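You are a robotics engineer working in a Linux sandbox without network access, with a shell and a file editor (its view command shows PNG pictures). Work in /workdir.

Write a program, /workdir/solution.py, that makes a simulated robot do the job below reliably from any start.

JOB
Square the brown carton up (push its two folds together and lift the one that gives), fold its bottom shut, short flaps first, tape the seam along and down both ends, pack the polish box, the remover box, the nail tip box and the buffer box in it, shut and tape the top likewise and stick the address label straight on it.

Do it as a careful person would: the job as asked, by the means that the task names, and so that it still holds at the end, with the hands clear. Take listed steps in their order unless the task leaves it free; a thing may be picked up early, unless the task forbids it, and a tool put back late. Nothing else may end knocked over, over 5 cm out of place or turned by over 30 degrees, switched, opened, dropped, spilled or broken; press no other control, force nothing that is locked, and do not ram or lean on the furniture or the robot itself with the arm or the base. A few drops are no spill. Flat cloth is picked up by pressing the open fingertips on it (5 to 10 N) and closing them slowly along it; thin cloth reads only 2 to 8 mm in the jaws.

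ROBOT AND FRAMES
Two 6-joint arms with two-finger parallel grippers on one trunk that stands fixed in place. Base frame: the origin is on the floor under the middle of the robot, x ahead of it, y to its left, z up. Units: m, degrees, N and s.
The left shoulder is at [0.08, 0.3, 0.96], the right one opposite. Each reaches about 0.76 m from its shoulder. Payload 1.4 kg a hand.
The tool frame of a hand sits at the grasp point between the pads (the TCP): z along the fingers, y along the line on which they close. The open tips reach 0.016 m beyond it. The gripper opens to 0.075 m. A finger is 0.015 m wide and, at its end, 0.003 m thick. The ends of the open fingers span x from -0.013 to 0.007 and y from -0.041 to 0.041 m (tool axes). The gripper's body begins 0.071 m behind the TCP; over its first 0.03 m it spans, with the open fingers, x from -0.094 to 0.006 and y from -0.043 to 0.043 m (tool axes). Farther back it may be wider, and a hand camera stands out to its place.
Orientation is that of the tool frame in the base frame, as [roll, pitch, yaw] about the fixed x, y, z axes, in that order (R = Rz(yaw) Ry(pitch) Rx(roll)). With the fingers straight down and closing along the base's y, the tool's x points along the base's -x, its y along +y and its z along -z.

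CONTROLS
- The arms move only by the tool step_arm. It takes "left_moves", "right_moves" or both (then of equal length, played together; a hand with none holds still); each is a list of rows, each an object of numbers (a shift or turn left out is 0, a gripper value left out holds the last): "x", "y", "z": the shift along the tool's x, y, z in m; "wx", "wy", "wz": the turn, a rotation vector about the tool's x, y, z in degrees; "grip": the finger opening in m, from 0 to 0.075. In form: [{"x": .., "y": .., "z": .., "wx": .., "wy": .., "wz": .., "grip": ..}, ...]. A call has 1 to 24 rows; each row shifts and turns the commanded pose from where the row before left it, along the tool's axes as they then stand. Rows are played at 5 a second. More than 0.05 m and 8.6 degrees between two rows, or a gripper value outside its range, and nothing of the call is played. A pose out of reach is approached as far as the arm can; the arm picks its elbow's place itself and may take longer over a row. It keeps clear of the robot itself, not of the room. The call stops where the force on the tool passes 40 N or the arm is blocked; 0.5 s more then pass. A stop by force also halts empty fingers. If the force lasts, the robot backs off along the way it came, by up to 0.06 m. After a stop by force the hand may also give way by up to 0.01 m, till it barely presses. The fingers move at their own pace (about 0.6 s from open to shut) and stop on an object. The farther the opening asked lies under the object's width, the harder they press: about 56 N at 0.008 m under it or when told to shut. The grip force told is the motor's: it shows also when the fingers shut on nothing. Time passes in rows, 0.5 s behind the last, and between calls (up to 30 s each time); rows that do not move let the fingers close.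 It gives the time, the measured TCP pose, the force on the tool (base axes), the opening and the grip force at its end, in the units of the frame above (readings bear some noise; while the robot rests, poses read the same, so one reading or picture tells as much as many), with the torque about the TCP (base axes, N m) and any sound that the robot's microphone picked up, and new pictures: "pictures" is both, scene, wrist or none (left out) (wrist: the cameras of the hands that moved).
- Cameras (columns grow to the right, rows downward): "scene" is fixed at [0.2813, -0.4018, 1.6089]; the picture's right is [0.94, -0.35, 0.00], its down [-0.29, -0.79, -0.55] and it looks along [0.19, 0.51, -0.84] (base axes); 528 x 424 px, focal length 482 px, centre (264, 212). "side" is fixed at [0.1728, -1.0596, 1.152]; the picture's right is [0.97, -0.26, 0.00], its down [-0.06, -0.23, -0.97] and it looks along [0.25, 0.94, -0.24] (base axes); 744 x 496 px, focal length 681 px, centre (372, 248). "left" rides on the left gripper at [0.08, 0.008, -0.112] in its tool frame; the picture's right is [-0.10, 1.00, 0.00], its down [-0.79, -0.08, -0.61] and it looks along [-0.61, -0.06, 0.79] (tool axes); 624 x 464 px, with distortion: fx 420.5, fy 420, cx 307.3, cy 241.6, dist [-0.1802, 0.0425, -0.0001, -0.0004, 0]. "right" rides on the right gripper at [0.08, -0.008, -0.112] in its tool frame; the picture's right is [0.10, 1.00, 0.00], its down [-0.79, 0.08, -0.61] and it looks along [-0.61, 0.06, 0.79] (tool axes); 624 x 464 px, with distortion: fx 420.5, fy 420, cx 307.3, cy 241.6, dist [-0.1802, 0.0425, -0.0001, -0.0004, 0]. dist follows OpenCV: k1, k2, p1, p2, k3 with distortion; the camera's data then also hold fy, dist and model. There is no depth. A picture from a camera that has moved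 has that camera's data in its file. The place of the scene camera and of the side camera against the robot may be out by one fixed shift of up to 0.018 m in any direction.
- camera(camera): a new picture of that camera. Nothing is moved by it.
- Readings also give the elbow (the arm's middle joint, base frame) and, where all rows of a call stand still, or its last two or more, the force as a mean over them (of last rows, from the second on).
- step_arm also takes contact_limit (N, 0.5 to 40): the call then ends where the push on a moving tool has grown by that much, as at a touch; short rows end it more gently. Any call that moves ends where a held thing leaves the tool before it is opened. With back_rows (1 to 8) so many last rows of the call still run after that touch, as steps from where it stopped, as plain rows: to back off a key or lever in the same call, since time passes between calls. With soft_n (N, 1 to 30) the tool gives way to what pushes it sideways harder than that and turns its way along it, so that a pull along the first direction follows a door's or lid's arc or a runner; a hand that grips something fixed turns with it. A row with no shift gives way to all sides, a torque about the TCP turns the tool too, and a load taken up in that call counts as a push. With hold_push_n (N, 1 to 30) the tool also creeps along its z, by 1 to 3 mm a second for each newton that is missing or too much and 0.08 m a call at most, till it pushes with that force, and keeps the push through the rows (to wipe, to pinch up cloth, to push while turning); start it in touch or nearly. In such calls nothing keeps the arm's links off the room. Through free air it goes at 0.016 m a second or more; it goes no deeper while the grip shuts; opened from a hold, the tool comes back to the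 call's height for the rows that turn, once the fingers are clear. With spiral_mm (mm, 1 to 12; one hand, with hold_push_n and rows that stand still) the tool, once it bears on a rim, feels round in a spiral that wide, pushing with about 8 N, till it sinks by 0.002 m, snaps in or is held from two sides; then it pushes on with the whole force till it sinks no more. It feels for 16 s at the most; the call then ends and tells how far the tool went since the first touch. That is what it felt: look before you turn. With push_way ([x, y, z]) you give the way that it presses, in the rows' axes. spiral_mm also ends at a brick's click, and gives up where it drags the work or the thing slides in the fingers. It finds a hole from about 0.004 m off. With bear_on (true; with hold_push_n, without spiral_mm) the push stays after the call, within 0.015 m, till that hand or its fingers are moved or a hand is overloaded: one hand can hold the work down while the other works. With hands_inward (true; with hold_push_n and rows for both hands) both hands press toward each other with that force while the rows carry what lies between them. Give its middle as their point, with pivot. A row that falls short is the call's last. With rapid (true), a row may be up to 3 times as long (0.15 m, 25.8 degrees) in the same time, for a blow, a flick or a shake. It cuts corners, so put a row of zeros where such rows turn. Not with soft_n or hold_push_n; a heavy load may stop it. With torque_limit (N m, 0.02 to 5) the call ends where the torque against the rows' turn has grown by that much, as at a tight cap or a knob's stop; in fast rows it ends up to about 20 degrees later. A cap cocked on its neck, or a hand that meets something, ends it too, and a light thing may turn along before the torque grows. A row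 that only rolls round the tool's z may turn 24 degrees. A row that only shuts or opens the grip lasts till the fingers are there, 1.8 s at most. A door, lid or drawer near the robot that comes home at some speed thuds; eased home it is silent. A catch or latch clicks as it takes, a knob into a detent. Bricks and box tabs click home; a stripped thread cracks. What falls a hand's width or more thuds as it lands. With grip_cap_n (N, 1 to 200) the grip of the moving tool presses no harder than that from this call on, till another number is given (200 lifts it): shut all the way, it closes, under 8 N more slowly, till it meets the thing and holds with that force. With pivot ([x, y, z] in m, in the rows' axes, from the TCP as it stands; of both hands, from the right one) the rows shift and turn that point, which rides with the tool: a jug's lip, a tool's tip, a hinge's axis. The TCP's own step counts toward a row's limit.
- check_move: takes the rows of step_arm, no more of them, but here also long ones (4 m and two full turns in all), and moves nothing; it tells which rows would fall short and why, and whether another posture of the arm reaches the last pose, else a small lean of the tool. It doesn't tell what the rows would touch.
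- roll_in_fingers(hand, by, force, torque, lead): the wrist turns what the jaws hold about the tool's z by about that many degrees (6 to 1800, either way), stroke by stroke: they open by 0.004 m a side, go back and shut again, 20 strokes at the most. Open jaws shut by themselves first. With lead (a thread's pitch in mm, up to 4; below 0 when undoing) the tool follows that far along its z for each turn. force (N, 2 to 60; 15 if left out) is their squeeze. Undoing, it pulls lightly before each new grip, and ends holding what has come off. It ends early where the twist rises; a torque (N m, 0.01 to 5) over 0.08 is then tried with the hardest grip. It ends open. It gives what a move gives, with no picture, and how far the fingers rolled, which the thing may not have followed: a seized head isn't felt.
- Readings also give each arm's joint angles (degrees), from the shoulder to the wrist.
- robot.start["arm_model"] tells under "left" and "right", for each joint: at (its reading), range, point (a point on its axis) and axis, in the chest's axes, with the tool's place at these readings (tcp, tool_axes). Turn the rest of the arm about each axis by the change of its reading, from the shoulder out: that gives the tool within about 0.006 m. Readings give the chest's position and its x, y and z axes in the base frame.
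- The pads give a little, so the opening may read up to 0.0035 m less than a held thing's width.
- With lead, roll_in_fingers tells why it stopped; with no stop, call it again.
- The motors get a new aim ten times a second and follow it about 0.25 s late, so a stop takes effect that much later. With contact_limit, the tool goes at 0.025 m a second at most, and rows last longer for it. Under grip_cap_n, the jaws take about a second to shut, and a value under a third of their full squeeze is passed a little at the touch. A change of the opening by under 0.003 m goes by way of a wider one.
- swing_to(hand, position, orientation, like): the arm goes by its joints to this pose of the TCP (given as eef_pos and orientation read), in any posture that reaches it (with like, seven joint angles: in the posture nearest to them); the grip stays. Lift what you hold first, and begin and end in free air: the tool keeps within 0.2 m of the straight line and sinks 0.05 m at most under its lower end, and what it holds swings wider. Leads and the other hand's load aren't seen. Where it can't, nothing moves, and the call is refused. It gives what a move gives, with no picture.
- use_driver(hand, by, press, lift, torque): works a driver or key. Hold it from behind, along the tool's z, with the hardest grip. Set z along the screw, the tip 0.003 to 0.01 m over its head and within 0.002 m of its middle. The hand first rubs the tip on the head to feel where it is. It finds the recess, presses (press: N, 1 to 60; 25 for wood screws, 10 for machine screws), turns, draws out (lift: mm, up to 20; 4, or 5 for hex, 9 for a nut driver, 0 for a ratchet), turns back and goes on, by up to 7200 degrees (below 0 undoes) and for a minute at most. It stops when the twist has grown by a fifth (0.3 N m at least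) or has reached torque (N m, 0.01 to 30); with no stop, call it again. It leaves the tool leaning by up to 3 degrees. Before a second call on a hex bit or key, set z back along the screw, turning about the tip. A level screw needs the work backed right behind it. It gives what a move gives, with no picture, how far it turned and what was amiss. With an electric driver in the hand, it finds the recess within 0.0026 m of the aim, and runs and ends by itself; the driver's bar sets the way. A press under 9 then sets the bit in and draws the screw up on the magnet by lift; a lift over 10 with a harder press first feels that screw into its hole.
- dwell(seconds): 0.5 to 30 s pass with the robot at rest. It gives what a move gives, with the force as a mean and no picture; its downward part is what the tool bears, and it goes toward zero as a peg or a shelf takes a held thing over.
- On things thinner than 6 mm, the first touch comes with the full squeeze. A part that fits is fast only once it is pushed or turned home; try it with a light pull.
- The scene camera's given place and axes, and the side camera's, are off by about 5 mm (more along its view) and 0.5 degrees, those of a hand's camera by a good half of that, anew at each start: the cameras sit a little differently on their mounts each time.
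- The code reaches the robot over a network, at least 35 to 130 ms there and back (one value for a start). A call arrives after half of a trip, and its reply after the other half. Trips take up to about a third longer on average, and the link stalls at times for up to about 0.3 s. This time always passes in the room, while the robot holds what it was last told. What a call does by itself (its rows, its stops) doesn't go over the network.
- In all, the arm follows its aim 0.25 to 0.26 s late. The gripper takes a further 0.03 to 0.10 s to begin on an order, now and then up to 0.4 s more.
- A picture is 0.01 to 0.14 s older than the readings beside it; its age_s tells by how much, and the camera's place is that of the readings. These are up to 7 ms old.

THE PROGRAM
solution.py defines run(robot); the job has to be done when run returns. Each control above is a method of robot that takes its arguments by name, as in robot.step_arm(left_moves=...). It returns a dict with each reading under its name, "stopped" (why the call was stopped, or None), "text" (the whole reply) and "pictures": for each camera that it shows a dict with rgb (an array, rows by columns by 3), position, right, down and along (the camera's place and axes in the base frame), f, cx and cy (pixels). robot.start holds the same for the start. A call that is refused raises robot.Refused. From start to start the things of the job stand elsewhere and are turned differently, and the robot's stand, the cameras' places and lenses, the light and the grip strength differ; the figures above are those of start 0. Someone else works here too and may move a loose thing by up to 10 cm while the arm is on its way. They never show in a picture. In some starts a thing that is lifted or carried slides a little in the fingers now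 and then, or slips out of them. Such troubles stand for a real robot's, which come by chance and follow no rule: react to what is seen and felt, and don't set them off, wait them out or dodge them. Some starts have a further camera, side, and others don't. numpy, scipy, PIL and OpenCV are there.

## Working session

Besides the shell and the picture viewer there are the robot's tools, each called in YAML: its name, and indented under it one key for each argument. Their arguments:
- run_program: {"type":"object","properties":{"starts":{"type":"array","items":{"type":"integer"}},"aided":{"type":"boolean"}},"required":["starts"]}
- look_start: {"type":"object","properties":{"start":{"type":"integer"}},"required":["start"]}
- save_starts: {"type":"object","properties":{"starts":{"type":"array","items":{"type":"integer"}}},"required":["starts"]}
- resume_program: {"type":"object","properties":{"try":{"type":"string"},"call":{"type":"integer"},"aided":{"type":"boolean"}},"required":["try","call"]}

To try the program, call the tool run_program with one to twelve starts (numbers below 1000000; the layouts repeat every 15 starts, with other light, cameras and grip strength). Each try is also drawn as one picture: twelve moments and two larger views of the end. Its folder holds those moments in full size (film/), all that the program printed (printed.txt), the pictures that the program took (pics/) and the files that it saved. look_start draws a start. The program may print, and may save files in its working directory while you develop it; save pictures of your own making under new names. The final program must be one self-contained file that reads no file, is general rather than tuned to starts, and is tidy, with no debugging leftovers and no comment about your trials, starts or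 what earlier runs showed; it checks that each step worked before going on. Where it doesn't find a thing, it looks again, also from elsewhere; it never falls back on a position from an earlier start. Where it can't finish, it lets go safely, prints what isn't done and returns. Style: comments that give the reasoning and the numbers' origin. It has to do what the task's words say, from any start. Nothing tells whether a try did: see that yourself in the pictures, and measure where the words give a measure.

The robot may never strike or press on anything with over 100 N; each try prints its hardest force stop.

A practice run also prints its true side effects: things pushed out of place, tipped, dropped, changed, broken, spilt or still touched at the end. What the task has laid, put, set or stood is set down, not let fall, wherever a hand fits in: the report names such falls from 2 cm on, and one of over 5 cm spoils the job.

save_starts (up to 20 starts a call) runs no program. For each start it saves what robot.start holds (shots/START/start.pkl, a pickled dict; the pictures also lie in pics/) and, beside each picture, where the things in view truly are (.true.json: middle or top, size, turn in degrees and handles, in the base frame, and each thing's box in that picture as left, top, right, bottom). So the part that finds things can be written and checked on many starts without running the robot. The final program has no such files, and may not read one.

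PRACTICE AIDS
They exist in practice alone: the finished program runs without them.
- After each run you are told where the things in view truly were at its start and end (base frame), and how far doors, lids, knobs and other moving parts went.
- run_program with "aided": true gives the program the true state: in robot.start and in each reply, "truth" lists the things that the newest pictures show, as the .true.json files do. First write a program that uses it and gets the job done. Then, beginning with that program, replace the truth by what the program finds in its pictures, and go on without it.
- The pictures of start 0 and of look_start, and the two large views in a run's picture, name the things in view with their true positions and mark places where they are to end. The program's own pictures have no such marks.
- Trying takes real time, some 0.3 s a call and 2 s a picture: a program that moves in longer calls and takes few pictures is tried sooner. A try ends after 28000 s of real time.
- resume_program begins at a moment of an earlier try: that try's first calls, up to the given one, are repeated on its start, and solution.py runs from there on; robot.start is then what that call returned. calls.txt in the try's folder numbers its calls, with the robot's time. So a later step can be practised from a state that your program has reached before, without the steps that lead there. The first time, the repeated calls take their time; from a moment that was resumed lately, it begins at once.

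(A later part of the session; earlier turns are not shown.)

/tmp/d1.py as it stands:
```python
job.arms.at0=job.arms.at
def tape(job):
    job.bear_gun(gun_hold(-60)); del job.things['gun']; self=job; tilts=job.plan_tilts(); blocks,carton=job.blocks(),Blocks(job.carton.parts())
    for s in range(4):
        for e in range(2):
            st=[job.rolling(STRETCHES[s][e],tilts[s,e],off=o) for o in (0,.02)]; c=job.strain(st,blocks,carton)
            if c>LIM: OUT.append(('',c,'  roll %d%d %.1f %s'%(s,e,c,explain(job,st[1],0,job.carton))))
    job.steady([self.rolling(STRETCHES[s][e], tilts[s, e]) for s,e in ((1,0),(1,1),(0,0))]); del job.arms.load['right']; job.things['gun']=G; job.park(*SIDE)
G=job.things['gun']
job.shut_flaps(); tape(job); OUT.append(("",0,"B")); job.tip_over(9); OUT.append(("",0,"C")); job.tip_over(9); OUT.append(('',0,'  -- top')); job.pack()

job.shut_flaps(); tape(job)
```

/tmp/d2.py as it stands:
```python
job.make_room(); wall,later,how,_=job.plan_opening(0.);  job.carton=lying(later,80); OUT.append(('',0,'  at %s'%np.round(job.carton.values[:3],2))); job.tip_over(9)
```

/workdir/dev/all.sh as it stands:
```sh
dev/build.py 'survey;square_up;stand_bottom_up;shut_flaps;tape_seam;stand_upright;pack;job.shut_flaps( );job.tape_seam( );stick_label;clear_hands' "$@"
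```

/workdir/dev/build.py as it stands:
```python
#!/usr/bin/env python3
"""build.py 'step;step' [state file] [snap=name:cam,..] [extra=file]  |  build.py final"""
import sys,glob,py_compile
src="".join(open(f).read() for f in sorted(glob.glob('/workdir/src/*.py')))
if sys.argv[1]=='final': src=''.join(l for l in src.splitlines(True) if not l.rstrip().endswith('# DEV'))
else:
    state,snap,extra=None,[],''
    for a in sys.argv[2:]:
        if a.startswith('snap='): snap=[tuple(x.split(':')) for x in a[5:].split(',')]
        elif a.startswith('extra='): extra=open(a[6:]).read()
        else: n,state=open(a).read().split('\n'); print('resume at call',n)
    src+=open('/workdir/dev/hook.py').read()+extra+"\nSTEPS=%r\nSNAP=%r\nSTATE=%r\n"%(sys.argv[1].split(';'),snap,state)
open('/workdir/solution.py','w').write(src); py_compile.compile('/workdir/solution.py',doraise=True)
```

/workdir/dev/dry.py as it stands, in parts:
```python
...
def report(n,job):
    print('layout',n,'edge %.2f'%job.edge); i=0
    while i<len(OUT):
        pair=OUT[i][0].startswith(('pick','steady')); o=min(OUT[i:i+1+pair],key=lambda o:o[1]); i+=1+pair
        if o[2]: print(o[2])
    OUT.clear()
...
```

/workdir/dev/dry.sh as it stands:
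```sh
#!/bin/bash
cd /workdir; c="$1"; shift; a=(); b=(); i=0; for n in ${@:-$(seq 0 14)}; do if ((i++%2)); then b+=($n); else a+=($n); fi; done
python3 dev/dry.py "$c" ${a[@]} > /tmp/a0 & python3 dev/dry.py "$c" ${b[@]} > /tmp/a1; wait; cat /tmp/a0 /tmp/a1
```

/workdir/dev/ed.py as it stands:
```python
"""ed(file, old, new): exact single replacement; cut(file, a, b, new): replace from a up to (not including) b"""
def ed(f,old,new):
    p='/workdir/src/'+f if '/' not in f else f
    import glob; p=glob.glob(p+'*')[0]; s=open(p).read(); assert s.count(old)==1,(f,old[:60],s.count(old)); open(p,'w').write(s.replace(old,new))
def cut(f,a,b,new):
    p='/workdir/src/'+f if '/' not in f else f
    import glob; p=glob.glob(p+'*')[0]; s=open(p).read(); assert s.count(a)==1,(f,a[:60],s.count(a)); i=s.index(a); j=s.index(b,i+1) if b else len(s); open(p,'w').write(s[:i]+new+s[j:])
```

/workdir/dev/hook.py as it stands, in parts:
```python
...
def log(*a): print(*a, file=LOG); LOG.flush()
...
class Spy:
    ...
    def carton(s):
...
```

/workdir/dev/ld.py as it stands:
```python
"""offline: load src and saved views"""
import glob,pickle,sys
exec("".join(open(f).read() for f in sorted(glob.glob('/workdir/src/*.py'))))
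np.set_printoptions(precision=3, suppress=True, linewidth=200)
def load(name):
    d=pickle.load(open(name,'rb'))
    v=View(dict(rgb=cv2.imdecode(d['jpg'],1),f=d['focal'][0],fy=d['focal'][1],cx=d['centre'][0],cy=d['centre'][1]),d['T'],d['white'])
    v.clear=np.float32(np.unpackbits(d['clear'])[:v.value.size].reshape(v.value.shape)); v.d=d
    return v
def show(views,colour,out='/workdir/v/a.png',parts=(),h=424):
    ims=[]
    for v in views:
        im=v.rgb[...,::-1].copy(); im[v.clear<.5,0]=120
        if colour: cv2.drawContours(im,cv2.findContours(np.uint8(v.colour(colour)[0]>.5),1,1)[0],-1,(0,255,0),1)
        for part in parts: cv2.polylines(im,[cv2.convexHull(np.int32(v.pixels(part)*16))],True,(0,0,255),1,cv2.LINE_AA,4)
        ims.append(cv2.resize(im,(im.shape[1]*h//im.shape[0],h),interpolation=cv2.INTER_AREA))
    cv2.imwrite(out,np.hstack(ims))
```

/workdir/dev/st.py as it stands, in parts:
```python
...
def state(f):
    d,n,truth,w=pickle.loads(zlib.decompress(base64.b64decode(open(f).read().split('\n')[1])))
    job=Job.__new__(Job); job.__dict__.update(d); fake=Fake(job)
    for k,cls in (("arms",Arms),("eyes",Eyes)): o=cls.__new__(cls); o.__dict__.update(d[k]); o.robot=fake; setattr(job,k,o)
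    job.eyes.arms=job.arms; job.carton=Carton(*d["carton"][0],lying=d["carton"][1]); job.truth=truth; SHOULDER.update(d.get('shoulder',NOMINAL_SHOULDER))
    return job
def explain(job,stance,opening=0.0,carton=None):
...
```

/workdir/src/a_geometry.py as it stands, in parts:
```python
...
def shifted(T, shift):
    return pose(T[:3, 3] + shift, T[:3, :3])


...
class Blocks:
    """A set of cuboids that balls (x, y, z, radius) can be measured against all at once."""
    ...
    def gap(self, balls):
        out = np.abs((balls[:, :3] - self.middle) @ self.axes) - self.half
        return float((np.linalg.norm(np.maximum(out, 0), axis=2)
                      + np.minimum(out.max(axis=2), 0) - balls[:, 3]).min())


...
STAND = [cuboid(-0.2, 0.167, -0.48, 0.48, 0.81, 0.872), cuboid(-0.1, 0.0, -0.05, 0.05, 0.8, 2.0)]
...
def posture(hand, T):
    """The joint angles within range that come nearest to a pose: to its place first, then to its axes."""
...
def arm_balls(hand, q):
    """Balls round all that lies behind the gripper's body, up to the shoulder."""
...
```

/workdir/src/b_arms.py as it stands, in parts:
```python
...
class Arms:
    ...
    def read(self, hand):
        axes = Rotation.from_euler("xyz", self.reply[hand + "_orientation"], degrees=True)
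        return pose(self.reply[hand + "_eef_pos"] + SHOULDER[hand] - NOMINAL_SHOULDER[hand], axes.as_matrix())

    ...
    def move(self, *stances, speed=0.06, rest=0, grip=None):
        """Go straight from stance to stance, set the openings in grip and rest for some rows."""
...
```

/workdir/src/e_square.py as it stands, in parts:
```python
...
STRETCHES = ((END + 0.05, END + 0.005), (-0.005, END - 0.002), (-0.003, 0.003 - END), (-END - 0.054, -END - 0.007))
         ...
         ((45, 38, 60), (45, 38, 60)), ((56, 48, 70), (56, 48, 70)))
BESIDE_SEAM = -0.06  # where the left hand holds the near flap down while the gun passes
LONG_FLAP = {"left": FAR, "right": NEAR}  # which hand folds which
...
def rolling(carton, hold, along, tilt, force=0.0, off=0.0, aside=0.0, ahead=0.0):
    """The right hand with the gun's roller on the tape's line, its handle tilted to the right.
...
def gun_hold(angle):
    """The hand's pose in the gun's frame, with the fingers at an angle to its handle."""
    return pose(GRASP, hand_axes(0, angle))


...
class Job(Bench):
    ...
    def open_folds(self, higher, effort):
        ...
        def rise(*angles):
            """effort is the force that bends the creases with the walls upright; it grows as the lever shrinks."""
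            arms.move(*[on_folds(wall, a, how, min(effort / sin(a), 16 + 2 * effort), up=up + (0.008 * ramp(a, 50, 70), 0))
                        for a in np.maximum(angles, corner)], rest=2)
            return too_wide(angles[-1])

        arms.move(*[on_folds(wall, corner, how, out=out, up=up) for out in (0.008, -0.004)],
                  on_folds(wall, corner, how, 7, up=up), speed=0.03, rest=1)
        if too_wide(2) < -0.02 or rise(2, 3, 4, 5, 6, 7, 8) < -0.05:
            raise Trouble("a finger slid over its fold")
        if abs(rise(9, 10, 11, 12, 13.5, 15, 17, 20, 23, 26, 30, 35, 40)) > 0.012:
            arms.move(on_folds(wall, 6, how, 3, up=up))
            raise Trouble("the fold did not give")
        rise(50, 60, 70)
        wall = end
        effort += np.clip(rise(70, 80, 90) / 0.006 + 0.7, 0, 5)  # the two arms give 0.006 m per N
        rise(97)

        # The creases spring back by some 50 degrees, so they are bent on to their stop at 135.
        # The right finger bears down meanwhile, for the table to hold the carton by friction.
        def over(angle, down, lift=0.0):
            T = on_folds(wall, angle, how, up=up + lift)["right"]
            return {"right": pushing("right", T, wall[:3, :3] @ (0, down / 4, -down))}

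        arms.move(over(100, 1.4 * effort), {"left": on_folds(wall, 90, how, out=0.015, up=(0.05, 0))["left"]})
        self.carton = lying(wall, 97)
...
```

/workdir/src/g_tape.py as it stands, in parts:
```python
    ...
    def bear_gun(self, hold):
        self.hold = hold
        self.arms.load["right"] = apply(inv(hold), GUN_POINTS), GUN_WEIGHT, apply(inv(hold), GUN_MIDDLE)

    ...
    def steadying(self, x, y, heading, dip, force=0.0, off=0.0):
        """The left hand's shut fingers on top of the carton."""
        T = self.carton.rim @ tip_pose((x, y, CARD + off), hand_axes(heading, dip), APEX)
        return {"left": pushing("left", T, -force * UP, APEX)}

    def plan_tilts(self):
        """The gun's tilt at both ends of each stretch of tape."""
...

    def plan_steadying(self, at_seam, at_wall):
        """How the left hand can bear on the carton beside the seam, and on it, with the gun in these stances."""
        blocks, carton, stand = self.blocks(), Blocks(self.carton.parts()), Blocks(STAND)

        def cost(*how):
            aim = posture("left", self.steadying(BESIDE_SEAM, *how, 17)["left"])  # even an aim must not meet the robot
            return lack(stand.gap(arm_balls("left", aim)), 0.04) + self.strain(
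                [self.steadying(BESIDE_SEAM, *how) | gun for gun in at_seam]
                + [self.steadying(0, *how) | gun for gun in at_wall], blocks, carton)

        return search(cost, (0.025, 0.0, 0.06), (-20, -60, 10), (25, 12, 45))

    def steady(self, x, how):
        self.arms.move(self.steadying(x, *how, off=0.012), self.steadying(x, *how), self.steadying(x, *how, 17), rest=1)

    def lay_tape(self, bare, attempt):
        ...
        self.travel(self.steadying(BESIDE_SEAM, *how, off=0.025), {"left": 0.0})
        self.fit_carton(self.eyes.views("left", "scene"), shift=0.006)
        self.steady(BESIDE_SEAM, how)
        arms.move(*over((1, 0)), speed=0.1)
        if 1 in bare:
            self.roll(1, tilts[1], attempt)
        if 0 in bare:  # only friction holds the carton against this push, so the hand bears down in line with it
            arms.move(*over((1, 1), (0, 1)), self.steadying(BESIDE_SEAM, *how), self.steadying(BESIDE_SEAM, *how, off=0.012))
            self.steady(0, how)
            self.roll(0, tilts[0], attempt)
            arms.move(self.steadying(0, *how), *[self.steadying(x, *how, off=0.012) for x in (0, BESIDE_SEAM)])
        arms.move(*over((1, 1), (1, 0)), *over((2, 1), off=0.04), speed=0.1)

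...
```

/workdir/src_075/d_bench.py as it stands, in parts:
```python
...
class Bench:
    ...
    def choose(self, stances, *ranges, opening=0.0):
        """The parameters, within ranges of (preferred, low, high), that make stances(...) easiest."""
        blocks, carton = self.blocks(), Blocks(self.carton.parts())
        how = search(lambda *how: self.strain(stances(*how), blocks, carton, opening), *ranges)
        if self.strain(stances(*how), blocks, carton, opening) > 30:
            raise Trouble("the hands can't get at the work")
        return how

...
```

View /workdir/runs/075_start16/film.png

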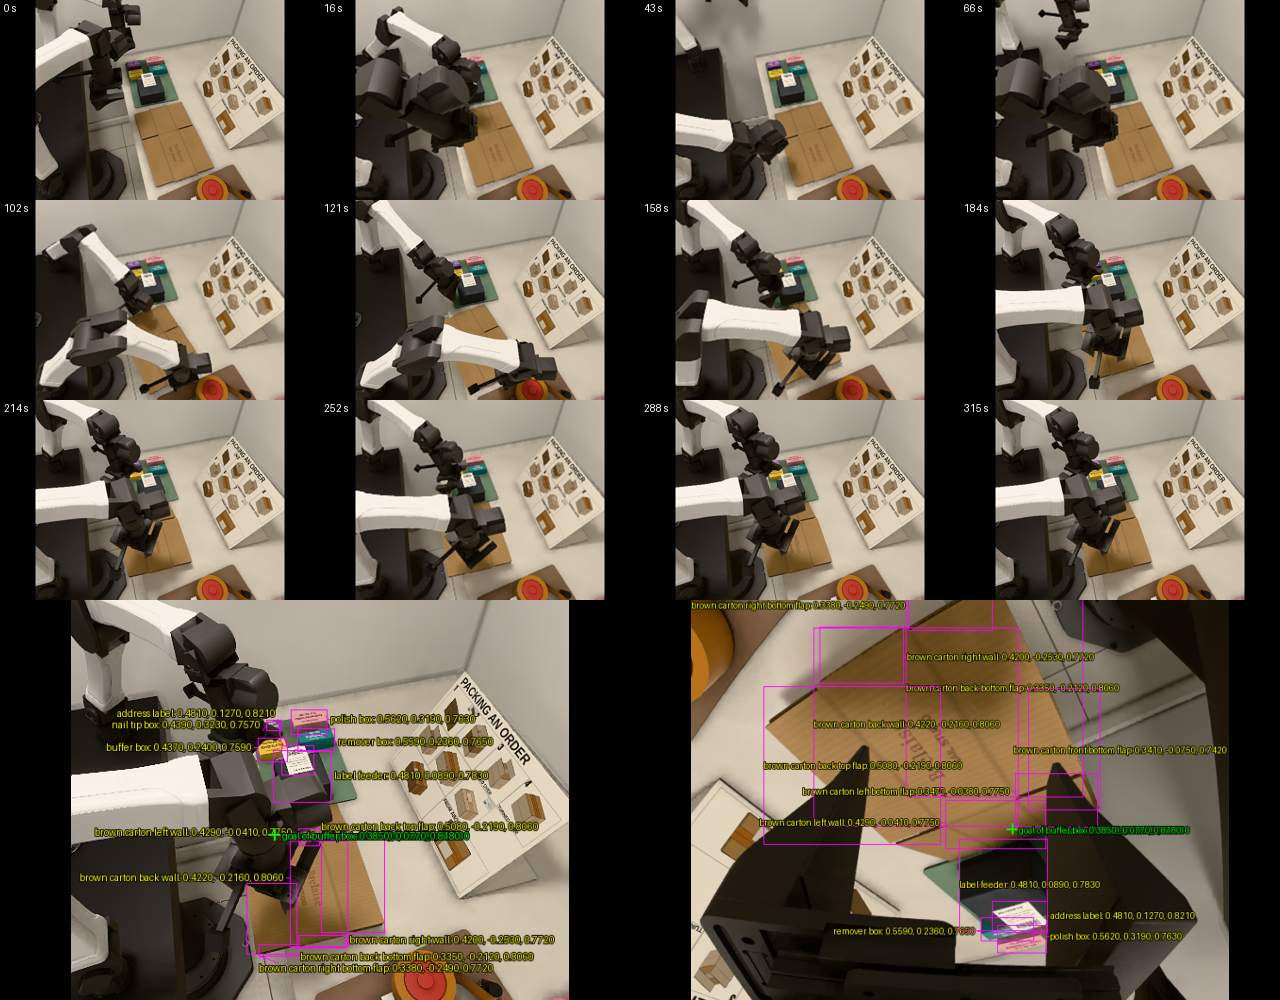

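```bash
cd /workdir; cat > /tmp/e.py <<'E'
exec(open('/workdir/dev/ed.py').read())
ed('e_','''        rise(50, 60, 70)
        wall = end
''','''        rise(50, 60, 70)
        wall = shifted(wall, min(0.0, end[1, 3] - wall[1, 3]) * Y)  # first away from the green board's edge
        rise(70)
        wall = end
''')
E
python3 /tmp/e.py; sed -i 's/    job.steady(\[self.rolling.*in ((1,0),(1,1),(0,0))\]);/    R=lambda *a:[self.rolling(STRETCHES[s][e], tilts[s, e]) for s,e in a]; job.plan_steadying(R((1,0),(1,1)),R((0,0),(0,1)));/' /tmp/d2.py; sed -i "s/startswith(('pick','steady'))/startswith(('pick',))/" dev/dry.py; dev/all.sh; SHOW=plan_steadying LIM=2.5 dev/dry.sh "$(cat /tmp/d2.py /tmp/d1.py)" 3 8 1 7 2>&1 | cut -c1-210; cat src/i_label.py
```

```text
Traceback (most recent call last):
  File "/workdir/dev/dry.py", line 49, in <module>
    try: exec(sys.argv[1])
         ~~~~^^^^^^^^^^^^^
  File "<string>", line 11, in <module>
  File "<string>", line 9, in tape
TypeError: Job.steady() missing 1 required positional argument: 'how'
Traceback (most recent call last):
  File "/workdir/dev/dry.py", line 49, in <module>
    try: exec(sys.argv[1])
         ~~~~^^^^^^^^^^^^^
  File "<string>", line 11, in <module>
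  File "<string>", line 9, in tape
TypeError: Job.steady() missing 1 required positional argument: 'how'

    # ----- labelling

    def plan_taking(self):
        """The hand, heading, roll and dip with which the label is best taken."""
        blocks, feeder = self.blocks("feeder"), Blocks(self.things["feeder"])

        def cost(how):
            hand, heading, _, dip = how  # best held level, by its end, and by the hand on its side of the bench
            return (self.strain(drawing_off(self.places["label"], *how), blocks, feeder, 0.03)
                    + (dip / 30) ** 2 + (heading / 80) ** 2 + 0.7 * (hand == "right"))

        # The fingers' sloping edges must not point into the feeder.
        return min(((hand, heading, roll, dip) for hand in SIDE for roll in (90, -90)
                    for heading in np.linspace(roll / 2, -roll, 19) for dip in range(0, 31, 5)), key=cost)

    def plan_labelling(self, hand, heading, roll, dip):
        """For a label that is taken so: the carton's best spot, and the label's yaw on it."""
        blocks, (x, y, yaw), plans = self.blocks(), self.carton.values[:3], []
        taking = np.vstack([balls for stance in drawing_off(self.places["label"], hand, heading, roll, dip)
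                            for balls in self.shape(hand, posture(hand, stance[hand]), 0.03)])
        for turned in (-90, 0, 90, 180):
            def cost(x, y, yaw, *ways):
                carton = self.carton.at(level(x, y, yaw))
                (place, stance), solid = offering(carton, hand, heading, roll, turned), Blocks(carton.parts())
                stances = [stance | dabbing(OTHER[hand], place, *pin_point(heading), *ways[:2]),
                           {hand: stance[hand] @ pose(-0.04 * UP)}, on_ends(carton.spot, (30, 30, *ways[2:]))]
                return self.crowding(carton) + self.strain(stances, blocks, solid, 0.02) + lack(solid.gap(taking), 0.025)

            easiest = wrap(-60 * SIDE[hand] - turned - heading)  # the hand then points across the bench
            if abs(easiest - yaw) < 95:
                best = search(cost, (x, x - 0.08, x + 0.12), (y, y - 0.2, y + 0.08),
                              (np.clip(yaw, easiest - 25, easiest + 25), easiest - 45, easiest + 45),
                              (70, -10, 140), (50, 35, 100), (70, 25, 100), (70, 25, 100))
                crosswise = 4 * abs(cos(turned))  # the leaflet shows it lengthwise
                plans += [(cost(*best) + crosswise + 0.3, *best[:3], turned), (cost(x, y, yaw, *best[3:]) + crosswise, x, y, yaw, turned)]
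        _, *spot, turned = min(plans)
        return level(*spot), turned

    def slide_to(self, spot):
        """Slide and turn the shut carton between the fingers."""
        def plan():
            first, last = (self.choose(lambda *how: [on_ends(each, how), on_ends(each, how, out=0.02)],
                                       (30, 20, 60), (30, 20, 60), (70, 25, 100), (70, 25, 100))
                           for each in (self.carton.spot, spot))
            return on_ends(self.carton.spot, first, out=0.02, up=0.05), first, last

        first, last = self.approach(plan, both(0.0))
        start, self.carton = self.carton.spot, self.carton.at(spot)
        self.arms.move(on_ends(start, first, out=0.012), on_ends(start, first),
                       *[on_ends(blend(start, spot, share), first + share * (last - first), 6) for share in np.linspace(0, 1, 8)],
                       on_ends(spot, last), on_ends(spot, last, out=0.02), speed=0.04)
        self.see_carton()

    def see_label(self):
        """The label on its feeder, from two sides and from ever farther off."""
        label = self.places["label"]
        for aside, away in ((25, 0.28), (10, 0.34), (40, 0.4)):
            views = [self.look_at(label[:3, 3], {"left": bearing("left", label[:3, 3]) + s * aside}, 100, away, 26)[0]
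                     for s in (-1, 1)]
            if self.find_label(label, views):
                return self.park("left")
        raise Trouble("the label was not found")

    def take_label(self):
        """Pinch the end that sticks out of the feeder, from its front or its side, and draw the label off.

        The carton is first set to suit that hold. Gives the arguments of offering.
        """
        arms = self.arms
        for _ in range(4):
            self.park(*SIDE)
            self.see_label()
            hand, heading, roll, _ = how = self.plan_taking()
            spot, turned = self.plan_labelling(*how)
            for _ in range(3):
                if distance(spot, self.carton.spot) > 0.012 or abs(twist(spot, self.carton.spot)[2]) > 5:
                    self.slide_to(spot)
            before, at, drawn = drawing_off(self.places["label"], *how)
            self.park(OTHER[hand])
            self.travel(before, {hand: 0.03})
            found, match = self.refine(self.eyes.views("scene"), "white", [LABEL], self.places["label"])
            if match < 0.4 or distance(found, self.places["label"]) < 0.02:
                break
        arms.move(at, speed=0.04, rest=1)
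        arms.shut(hand)
        arms.move(drawn, speed=0.03)
        arms.load[hand] = apply(inv(label_hold(heading, 0, roll)), LABEL), 0.0, TIP
        self.taken_from |= at
        return hand, heading, roll, turned

    def label_off(self, hand, place, above=0.0):
        """The label's pose in the frame of its place, as a hand sees it together with the carton; None if it isn't there.

        Held above the carton, it droops by an unknown angle.
        """
        view, = self.look_at(place[:3, 3], {hand: bearing(hand, place[:3, 3])}, 105, 0.3, 26)
        on_rim, droop = inv(self.carton.rim) @ place, 12 * bool(above)

        def label(x):
            return [apply(level(*x[:3], place[2, 3] + above) @ pose(axes=spin((*x[3:], 0))), LABEL)]

        clear = view.clear
        view.clear = clear * view.draw(self.carton.parts())  # the table beside it is white too
        fit = Fit([view], "white", label, [*place[:2, 3], yaw_of(place), 0, 0], (0.02, 0.02, 15, droop, droop))
        view.clear = clear
        view.hide(label(fit.values), 0.004)
        self.see_carton([view], shift=0.01)
        return inv(self.carton.rim @ on_rim) @ level(*fit.values[:3], place[2, 3]) if fit.match > 0.4 else None

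    def line_up(self, hand, *how):
        """Hold the label just over its place and correct the hand until the label is seen to lie straight.

        Gives the stance that lays its far edge down, or None if the fingers are empty.
        """
        error = pose()

        def offered(off):
            place, stance = offering(self.carton, hand, *how, off)
            return {hand: place @ inv(error) @ inv(place) @ stance[hand]}

        self.travel(offered(0.04))
        for _ in range(5):
            self.arms.move(offered(0.014), speed=0.04, rest=2)
            place = offering(self.carton, hand, *how)[0]
            off = self.label_off(OTHER[hand], place, 0.019)
            if off is None:
                return None
            if distance(place, offering(self.carton, hand, *how)[0]) < 0.005:  # else it is the carton that has moved
                error = error @ off
                if abs(yaw_of(off)) < 1 and distance(off, pose()) < 0.005:
                    break
        return offered(0.0)

    def stick_label(self):
        """One hand pins the label down while the other draws out from under it, then presses it on."""
        arms = self.arms
        for _ in range(3):
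            hand, heading, *_ = how = self.take_label()
            down = self.line_up(*how)
            if down:
                break
            del arms.load[hand]
        else:
            raise Trouble("the label is not in the fingers")
        other, place, point = OTHER[hand], offering(self.carton, *how)[0], pin_point(heading)
        way = self.choose(lambda *way: [down | dabbing(other, place, *point, *way)], (70, -10, 140), (50, 35, 100), opening=0.02)

        def dab(x, y, force=0.0, off=0.0):
            return dabbing(other, place, x, y, *way, force, off)

        self.travel(dab(*point, off=0.035), {other: 0.02})  # a little apart, so that the label can't swivel
        arms.move(down, speed=0.02, rest=2)
        arms.move(dab(*point, off=0.002), dab(*point, 2), speed=0.03, rest=1)
        arms.move(grip={hand: 0.006}, rest=3)
        arms.move(dab(*point, 5), rest=1)
        arms.move({hand: down[hand] @ pose(-0.04 * UP)}, speed=0.02)
        del arms.load[hand]
        self.park(hand)
        for x, y in ((0, 0), (-0.032, -0.008), (-0.032, 0.008), (0.032, 0.008), (0.032, -0.008)):
            arms.move({other: shifted(arms.at(other), 0.012 * UP)}, dab(x, y, off=0.012), dab(x, y), dab(x, y, 10),
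                      speed=0.04, rest=2)
        arms.move({other: shifted(arms.at(other), 0.04 * UP)})
        off = self.label_off(other, place)
        if off is None or abs(yaw_of(off)) > 5:
            raise Trouble("the label is not seen straight on the carton")
```

```bash
cd /workdir; sed -i 's/    job.steady(\[self.rolling.*in ((1,0),(1,1),(0,0))\]);/    R=lambda *a:[self.rolling(STRETCHES[s][e], tilts[s, e]) for s,e in a]; job.plan_steadying(R((1,0),(1,1)),R((0,0),(0,1)));/' /tmp/d1.py /tmp/d2.py; grep -c plan_steadying /tmp/d1.py /tmp/d2.py; cp /tmp/d[123].py dev/; SHOW=plan_steadying LIM=2.5 dev/dry.sh "$(cat /tmp/d2.py /tmp/d1.py)" 3 8 1 7 2>&1 | grep -e layout -e steady -e rror -e TROU| cut -c1-210; dev/all.sh
```

```text
/tmp/d1.py:1
/tmp/d2.py:0
layout 3 edge 0.13
  plan_steadying [0.03 -55.4 13.1] 1.9 
  plan_steadying [0.044 -49.2 22.7] 1.8 
layout 1 edge 0.35
  plan_steadying [0.036 6.13 12] 0.0 
  plan_steadying [0.034 -6.16 13.7] 0.0 
layout 8 edge 0.18
  plan_steadying [0.025 -52.1 18.8] 2.1 
  plan_steadying [0.053 -47.7 13.2] 1.8 
layout 7 edge 0.33
  plan_steadying [0.035 5.85 12] 0.0 
  plan_steadying [0.003 -13.3 14.9] 0.5 
```

```bash
cd /workdir; cat > /tmp/t1.py <<'E'
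exec(open('/workdir/dev/st.py').read())
np.set_printoptions(precision=3,suppress=True)
for f in ('075_start23/state_shut_flaps','075_start18/state_shut_flaps','075_start18/state_jobshut_flaps','075_start26/state_shut_flaps','075_start21/state_shut_flaps'):
    job=state('runs/%s.txt'%f); job.bear_gun(gun_hold(-60)); del job.things['gun']; t=job.plan_tilts()
    R=lambda *a:[job.rolling(STRETCHES[s][e], t[s, e]) for s,e in a]; how=job.plan_steadying(R((1,0),(1,1)),R((0,0),(0,1)))
    g=lambda *h:Blocks(STAND).gap(arm_balls('left',posture('left',job.steadying(*h,17)['left'])))
    print(f,job.carton.values[:3],how,'%.3f'%g(-.06,*how),[explain(job,job.steadying(-.06,*how)|r,0,job.carton) for r in R((1,0),(1,1))],[explain(job,job.steadying(0,*how)|r,0,job.carton) for r in R((0,0),(0,1))])
    for l in open('runs/%s/log.txt'%f.split('/')[0]):
        if 'search steady' in l and l.split()[2][0]=='-': h=list(map(float,l.split()[2:6])); print('   old',h,'%.3f'%g(*h))
E
python3 /tmp/t1.py
```

```text
075_start23/state_shut_flaps [  0.381  -0.061 -15.565] [  0.052 -46.15   12.707] 0.035 ['', ''] ['apart 10', 'apart 10']
   old [-0.066, -0.0562, -37.5, 12.7] -0.003
   old [-0.0642, -0.00613, -21.7, 12.4] -0.016
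   old [-0.0597, 0.0337, -8.4, 12.0] -0.017
075_start18/state_shut_flaps [  0.377  -0.046 -12.939] [  0.03  -55.594  12.952] 0.042 ['', ''] ['apart 8', 'apart 9']
   old [-0.059, 0.0683, -53.3, 12.1] 0.044
   old [-0.0614, 0.0245, -19.2, 13.3] -0.019
075_start18/state_jobshut_flaps [  0.39   -0.027 -11.6  ] [  0.047 -50.185  21.312] 0.038 ['', ''] ['apart 9', 'apart 9']
   old [-0.059, 0.0683, -53.3, 12.1] 0.046
   old [-0.0614, 0.0245, -19.2, 13.3] 0.009
075_start26/state_shut_flaps [  0.378  -0.024 -11.775] [  0.03  -56.091  12.   ] 0.039 ['', ''] ['apart 9', 'apart 9']
   old [-0.0622, 0.0737, -48.1, 12.4] 0.023
   old [-0.0611, 0.0331, -9.15, 14.5] -0.032
075_start21/state_shut_flaps [  0.387  -0.063 -14.595] [  0.046 -46.802  23.754] 0.039 ['', ''] ['apart 10', 'apart 10']
   old [-0.066, -0.0499, -33.5, 12.1] -0.005
   old [-0.0602, 0.0366, -13.2, 13.4] -0.013
   old [-0.0625, 0.0333, -14.3, 12.3] -0.013
```

```bash
cd /workdir; cat > /tmp/e.py <<'E'
exec(open('/workdir/dev/ed.py').read())
cut('g_','    def plan_steadying','    def steady(self','''    def plan_steadying(self, at_seam, at_wall):
        """How the left hand can bear on the carton beside the seam, and on it, with the gun in these stances."""
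        return self.choose(lambda *how: [self.steadying(x, *how) | gun for x, guns in ((BESIDE_SEAM, at_seam), (0, at_wall))
                                         for gun in guns], (0.025, 0.0, 0.06), (-20, -60, 10), (25, 12, 45))

''')
E
python3 /tmp/e.py; dev/all.sh; python3 /tmp/t1.py | grep -v old
```

```text
075_start23/state_shut_flaps [  0.381  -0.061 -15.565] [  0.011 -48.716  20.129] 0.034 ['apart 25', ''] ['apart 10', 'apart 10']
075_start18/state_shut_flaps [  0.377  -0.046 -12.939] [  0.053 -45.52   13.598] 0.021 ['', ''] ['apart 10', 'apart 11']
075_start18/state_jobshut_flaps [  0.39   -0.027 -11.6  ] [ 0.034 -2.751 12.   ] 0.005 ['l arm14-stand 12', 'l arm14-stand 12'] ['apart 25', 'apart 23']
075_start26/state_shut_flaps [  0.378  -0.024 -11.775] [  0.053 -45.52   13.598] 0.015 ['l q2=161', 'l q2=161'] ['apart 10', 'apart 11']
075_start21/state_shut_flaps [  0.387  -0.063 -14.595] [  0.    -16.371  12.   ] -0.013 ['l arm14-stand 11; apart 28', 'l arm14-stand 11'] ['apart 18', 'apart 29']
```

```bash
cd /workdir; cat > /tmp/e.py <<'E'
exec(open('/workdir/dev/ed.py').read())
ed('e_','BESIDE_SEAM = -0.06  # where the left hand holds the near flap down while the gun passes','OFF_TAPE, ON_TAPE = -0.06, -0.018  # where, across the seam, the left hand holds the carton down')
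p='/workdir/src/g_tape.py'; s=open(p).read()
s=s.replace('BESIDE_SEAM','OFF_TAPE').replace('(0, at_wall)','(ON_TAPE, at_wall)').replace('self.steady(0, how)','self.steady(ON_TAPE, how)')
s=s.replace('arms.move(self.steadying(0, *how), *[self.steadying(x, *how, off=0.012) for x in (0, OFF_TAPE)])','arms.move(self.steadying(ON_TAPE, *how), *[self.steadying(x, *how, off=0.012) for x in (ON_TAPE, OFF_TAPE)])')
s=s.replace('beside the seam, and on it,','beside the tape, and on it,')
open(p,'w').write(s)
E
python3 /tmp/e.py; dev/all.sh; grep -n "_TAPE" src/*.py | wc -l; sed -i 's/job.steadying(0,/job.steadying(-.018,/' /tmp/t1.py; python3 /tmp/t1.py | grep -v old
```

```text
7
075_start23/state_shut_flaps [  0.381  -0.061 -15.565] [  0.04 -47.13  12.  ] 0.036 ['', ''] ['apart 13', 'apart 14']
075_start18/state_shut_flaps [  0.377  -0.046 -12.939] [  0.041 -47.193  12.   ] 0.024 ['', ''] ['apart 13', 'apart 13']
075_start18/state_jobshut_flaps [  0.39   -0.027 -11.6  ] [  0.002 -17.741  12.138] 0.004 ['l q3=-77; apart 27', 'l q3=-77'] ['apart 27', '']
075_start26/state_shut_flaps [  0.378  -0.024 -11.775] [  0.041 -46.941  12.   ] 0.017 ['l q2=161', 'l q2=161'] ['apart 13', 'apart 13']
075_start21/state_shut_flaps [  0.387  -0.063 -14.595] [  0.    -17.086  12.   ] -0.013 ['l arm14-stand 12; apart 28', 'l arm14-stand 12'] ['apart 19', '']
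```

run_program:
  starts: [15,16,17,18,19,20,21,22,23,25,27,29]
  aided: true

```text
start 15: the program ran to its end; ended at 1492 s after 696 calls; force stops 0; side effects: none; picture: runs/076_start15/film.png
truly, at the start (base frame, m): brown carton middle [0.474, 0.01, 0.742], turned -90.0 degrees; polish box middle [0.404, 0.431, 0.763], turned -95.0 degrees; brown carton inside top [0.432, 0.01, 0.818], turned -90.0 degrees; remover box middle [0.486, 0.424, 0.765], turned -95.0 degrees; nail tip box middle [0.394, 0.309, 0.757], turned -95.0 degrees; buffer box middle [0.476, 0.302, 0.759], turned -95.0 degrees; address label middle [0.59, 0.341, 0.821], turned -95.0 degrees; brown carton front bottom flap middle [0.388, 0.01, 0.742], turned to 0.0 degrees (shut 90.0, open 0.0); brown carton left bottom flap middle [0.392, 0.04, 0.748], turned to 0.0 degrees (shut 90.0, open 0.0); brown carton back bottom flap middle [0.388, -0.14, 0.751], turned to 0.0 degrees (shut 90.0, open 0.0); brown carton right bottom flap middle [0.392, -0.17, 0.744], turned to -0.0 degrees (shut 90.0, open 0.0); brown carton left wall middle [0.474, 0.04, 0.748], turned to 2.0 degrees (shut 90.0, open 0.0); brown carton back wall middle [0.475, -0.14, 0.751], turned to 178.0 degrees (shut 90.0, open 0.0); brown carton right wall middle [0.475, -0.17, 0.744], turned to 2.0 degrees (shut 90.0, open 0.0); green work board middle [0.524, 0.366, 0.743], turned -95.0 degrees; brown carton left top flap middle [0.557, 0.04, 0.748], turned to 0.0 degrees (shut 90.0, open 0.0)
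truly, at the end (base frame, m): brown carton middle [0.479, 0.031, 0.79], turned -75.0 degrees; address label middle [0.361, 0.045, 0.84], turned -166.0 degrees; red tape gun middle [0.495, -0.352, 0.775], turned -1.0 degrees; brown carton left top flap middle [0.387, 0.076, 0.834], turned to 89.7 degrees (shut 90.0, open 0.0); brown carton left wall middle [0.377, 0.113, 0.79], turned to 89.6 degrees (shut 90.0, open 0.0); brown work board middle [0.502, -0.36, 0.743], turned -90.0 degrees; brown carton right top flap middle [0.423, -0.056, 0.834], turned to 89.7 degrees (shut 90.0, open 0.0); green work board middle [0.524, 0.366, 0.743], turned -95.0 degrees; brown carton right wall middle [0.434, -0.093, 0.79], turned to 89.6 degrees (shut 90.0, open 0.0); label feeder middle [0.628, 0.338, 0.783], turned -95.0 degrees; brown carton front top flap middle [0.442, 0.021, 0.838], turned to 90.0 degrees (shut 90.0, open 0.0); brown carton back top flap middle [0.368, -0.001, 0.838], turned to 90.0 degrees (shut 90.0, open 0.0)
truly, parts that move: brown carton front bottom flap turns from 90 (shut) to 0 (open) degrees: 0 at the start, -1.7 to 90.3 on the way, 90 at the end; brown carton left bottom flap turns from 90 (shut) to 0 (open) degrees: 0 at the start, -1.9 to 98.6 on the way, 89.7 at the end; brown carton back bottom flap turns from 90 (shut) to 0 (open) degrees: 0 at the start, -1.7 to 90.3 on the way, 90 at the end; brown carton right bottom flap turns from 90 (shut) to 0 (open) degrees: -0 at the start, -2.4 to 98.6 on the way, 89.7 at the end; brown carton left wall turns from 90 (shut) to 0 (open) degrees: 2 at the start, 2 to 135 on the way, 89.6 at the end; brown carton back wall turns from 90 (shut) to 0 (open) degrees: 178 at the start, 45 to 178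 on the way, 90.4 at the end; brown carton right wall turns from 90 (shut) to 0 (open) degrees: 2 at the start, 2 to 135 on the way, 89.6 at the end; brown carton left top flap turns from 90 (shut) to 0 (open) degrees: 0 at the start, -2.1 to 92.3 on the way, 89.7 at the end
C[0.405 0.01  0.79 ] y15 p-90 r-0 w90 bT90 fT90 lT90 rT90

start 16: the program ran to its end; ended at 1604 s after 738 calls; force stops 0; side effects: none; picture: runs/076_start16/film.png
truly, at the start (base frame, m): brown carton middle [0.499, -0.104, 0.742], turned -88.0 degrees; polish box middle [0.562, 0.319, 0.763], turned 178.0 degrees; brown carton inside top [0.457, -0.106, 0.818], turned -88.0 degrees; remover box middle [0.559, 0.236, 0.765], turned 178.0 degrees; nail tip box middle [0.439, 0.323, 0.757], turned 178.0 degrees; buffer box middle [0.436, 0.24, 0.759], turned 178.0 degrees; address label middle [0.481, 0.129, 0.821], turned 178.0 degrees; label feeder middle [0.48, 0.091, 0.783], turned 178.0 degrees; green work board middle [0.503, 0.196, 0.743], turned 178.0 degrees; brown carton left bottom flap middle [0.416, -0.077, 0.748], turned to 0.0 degrees (shut 90.0, open 0.0); brown carton front bottom flap middle [0.413, -0.107, 0.742], turned to 0.0 degrees (shut 90.0, open 0.0); brown carton back bottom flap middle [0.418, -0.257, 0.751], turned to 0.0 degrees (shut 90.0, open 0.0); brown carton left wall middle [0.498, -0.074, 0.748], turned to 2.0 degrees (shut 90.0, open 0.0); brown carton right bottom flap middle [0.423, -0.287, 0.744], turned to -0.0 degrees (shut 90.0, open 0.0); brown carton back wall middle [0.504, -0.254, 0.751], turned to 178.0 degrees (shut 90.0, open 0.0); brown carton right wall middle [0.506, -0.284, 0.744], turned to 2.0 degrees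 (shut 90.0, open 0.0)
truly, at the end (base frame, m): brown carton middle [0.522, -0.219, 0.79], turned -98.0 degrees; brown carton inside top [0.446, -0.207, 0.748], turned -98.0 degrees; address label middle [0.419, -0.168, 0.84], turned 173.0 degrees; brown carton right top flap middle [0.434, -0.278, 0.834], turned to 89.8 degrees (shut 90.0, open 0.0); brown carton back top flap middle [0.407, -0.207, 0.838], turned to 90.1 degrees (shut 90.0, open 0.0); brown carton right wall middle [0.429, -0.316, 0.79], turned to 87.7 degrees (shut 90.0, open 0.0); brown carton front top flap middle [0.484, -0.213, 0.838], turned to 90.1 degrees (shut 90.0, open 0.0); brown carton back wall middle [0.369, -0.202, 0.79], turned to 92.3 degrees (shut 90.0, open 0.0); brown carton left top flap middle [0.457, -0.142, 0.834], turned to 89.8 degrees (shut 90.0, open 0.0); red tape gun middle [0.523, -0.46, 0.775], turned 5.0 degrees; brown carton back bottom flap middle [0.407, -0.207, 0.742], turned to 90.0 degrees (shut 90.0, open 0.0); brown carton left wall middle [0.461, -0.104, 0.79], turned to 87.7 degrees (shut 90.0, open 0.0); green work board middle [0.503, 0.196, 0.743], turned 178.0 degrees; brown work board middle [0.556, -0.457, 0.743], turned -84.0 degrees; label feeder middle [0.48, 0.091, 0.783], turned 178.0 degrees
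truly, parts that move: brown carton left bottom flap turns from 90 (shut) to 0 (open) degrees: 0 at the start, -1.8 to 99 on the way, 89.7 at the end; brown carton front bottom flap turns from 90 (shut) to 0 (open) degrees: 0 at the start, -1.4 to 90.3 on the way, 90 at the end; brown carton back bottom flap turns from 90 (shut) to 0 (open) degrees: 0 at the start, -1.4 to 90.3 on the way, 90 at the end; brown carton left wall turns from 90 (shut) to 0 (open) degrees: 2 at the start, 2 to 135 on the way, 87.7 at the end; brown carton right bottom flap turns from 90 (shut) to 0 (open) degrees: -0 at the start, -2.8 to 99.2 on the way, 89.7 at the end; brown carton back wall turns from 90 (shut) to 0 (open) degrees: 178 at the start, 45 to 178 on the way, 92.3 at the end; brown carton right wall turns from 90 (shut) to 0 (open) degrees: 2 at the start, 2 to 135 on the way, 87.7 at the end; brown carton back top flap turns from 90 (shut) to 0 (open) degrees: 0 at the start, -2.5 to 90.3 on the way, 90.1 at the end
C[ 0.445 -0.21   0.79 ] y-8 p-90 r-0 w88 bB90 bT90 fT90 lT90 rT90

start 17: the program ran to its end; ended at 1672 s after 801 calls; force stops 0; side effects: none; picture: runs/076_start17/film.png
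truly, at the start (base frame, m): brown carton middle [0.525, -0.09, 0.742], turned -90.0 degrees; polish box middle [0.627, 0.389, 0.763], turned -178.0 degrees; brown carton inside top [0.482, -0.09, 0.818], turned -90.0 degrees; remover box middle [0.63, 0.306, 0.765], turned -178.0 degrees; nail tip box middle [0.504, 0.384, 0.757], turned -178.0 degrees; buffer box middle [0.507, 0.301, 0.759], turned -178.0 degrees; address label middle [0.56, 0.193, 0.821], turned -178.0 degrees; brown carton front bottom flap middle [0.438, -0.09, 0.742], turned to 0.0 degrees (shut 90.0, open 0.0); brown carton left bottom flap middle [0.442, -0.06, 0.748], turned to 0.0 degrees (shut 90.0, open 0.0); brown carton back bottom flap middle [0.438, -0.24, 0.751], turned to 0.0 degrees (shut 90.0, open 0.0); brown carton right bottom flap middle [0.442, -0.27, 0.744], turned to -0.0 degrees (shut 90.0, open 0.0); brown carton left wall middle [0.525, -0.06, 0.748], turned to 2.0 degrees (shut 90.0, open 0.0); brown carton back wall middle [0.525, -0.24, 0.751], turned to 178.0 degrees (shut 90.0, open 0.0); label feeder middle [0.561, 0.156, 0.783], turned -178.0 degrees; brown carton right wall middle [0.525, -0.27, 0.744], turned to 2.0 degrees (shut 90.0, open 0.0); green work board middle [0.577, 0.262, 0.743], turned -178.0 degrees
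truly, at the end (base frame, m): brown carton middle [0.518, -0.035, 0.79], turned -97.0 degrees; address label middle [0.56, 0.193, 0.821], turned -178.0 degrees; brown carton left top flap middle [0.451, 0.042, 0.834], turned to 90.0 degrees (shut 90.0, open 0.0); brown carton right top flap middle [0.433, -0.095, 0.834], turned to 90.0 degrees (shut 90.0, open 0.0); brown carton left wall middle [0.455, 0.08, 0.79], turned to 89.1 degrees (shut 90.0, open 0.0); brown carton right wall middle [0.429, -0.133, 0.79], turned to 89.1 degrees (shut 90.0, open 0.0); brown carton back top flap middle [0.403, -0.023, 0.838], turned to 90.3 degrees (shut 90.0, open 0.0); label feeder middle [0.561, 0.155, 0.783], turned -178.0 degrees; brown carton front top flap middle [0.48, -0.03, 0.838], turned to 90.3 degrees (shut 90.0, open 0.0); brown carton back wall middle [0.366, -0.018, 0.79], turned to 90.9 degrees (shut 90.0, open 0.0); green work board middle [0.577, 0.262, 0.743], turned -178.0 degrees; brown carton back bottom flap middle [0.403, -0.023, 0.742], turned to 90.0 degrees (shut 90.0, open 0.0); red tape gun middle [0.519, -0.454, 0.775], turned -1.0 degrees; brown work board middle [0.551, -0.46, 0.743], turned -90.0 degrees
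truly, parts that move: brown carton front bottom flap turns from 90 (shut) to 0 (open) degrees: 0 at the start, -1.7 to 90.3 on the way, 90.1 at the end; brown carton left bottom flap turns from 90 (shut) to 0 (open) degrees: 0 at the start, -5.4 to 102.6 on the way, 89.7 at the end; brown carton back bottom flap turns from 90 (shut) to 0 (open) degrees: 0 at the start, -0.5 to 90.3 on the way, 90 at the end; brown carton right bottom flap turns from 90 (shut) to 0 (open) degrees: -0 at the start, -7 to 102.7 on the way, 89.8 at the end; brown carton left wall turns from 90 (shut) to 0 (open) degrees: 2 at the start, 2 to 135 on the way, 89.1 at the end; brown carton back wall turns from 90 (shut) to 0 (open) degrees: 178 at the start, 45 to 178 on the way, 90.9 at the end; brown carton right wall turns from 90 (shut) to 0 (open) degrees: 2 at the start, 2 to 135 on the way, 89.1 at the end; brown carton left top flap turns from 90 (shut) to 0 (open) degrees: 0 at the start, -1 to 93.1 on the way, 90 at the end
FAILED job.tape_seam( ) Trouble('the tape has gaps')
C[ 0.442 -0.026  0.79 ] y-7 p-90 r0 w89 bB90 bT90 fT90 lT90 rT90

start 18: the program ran to its end; ended at 1297 s after 587 calls; force stops 0; side effects: none; picture: runs/076_start18/film.png
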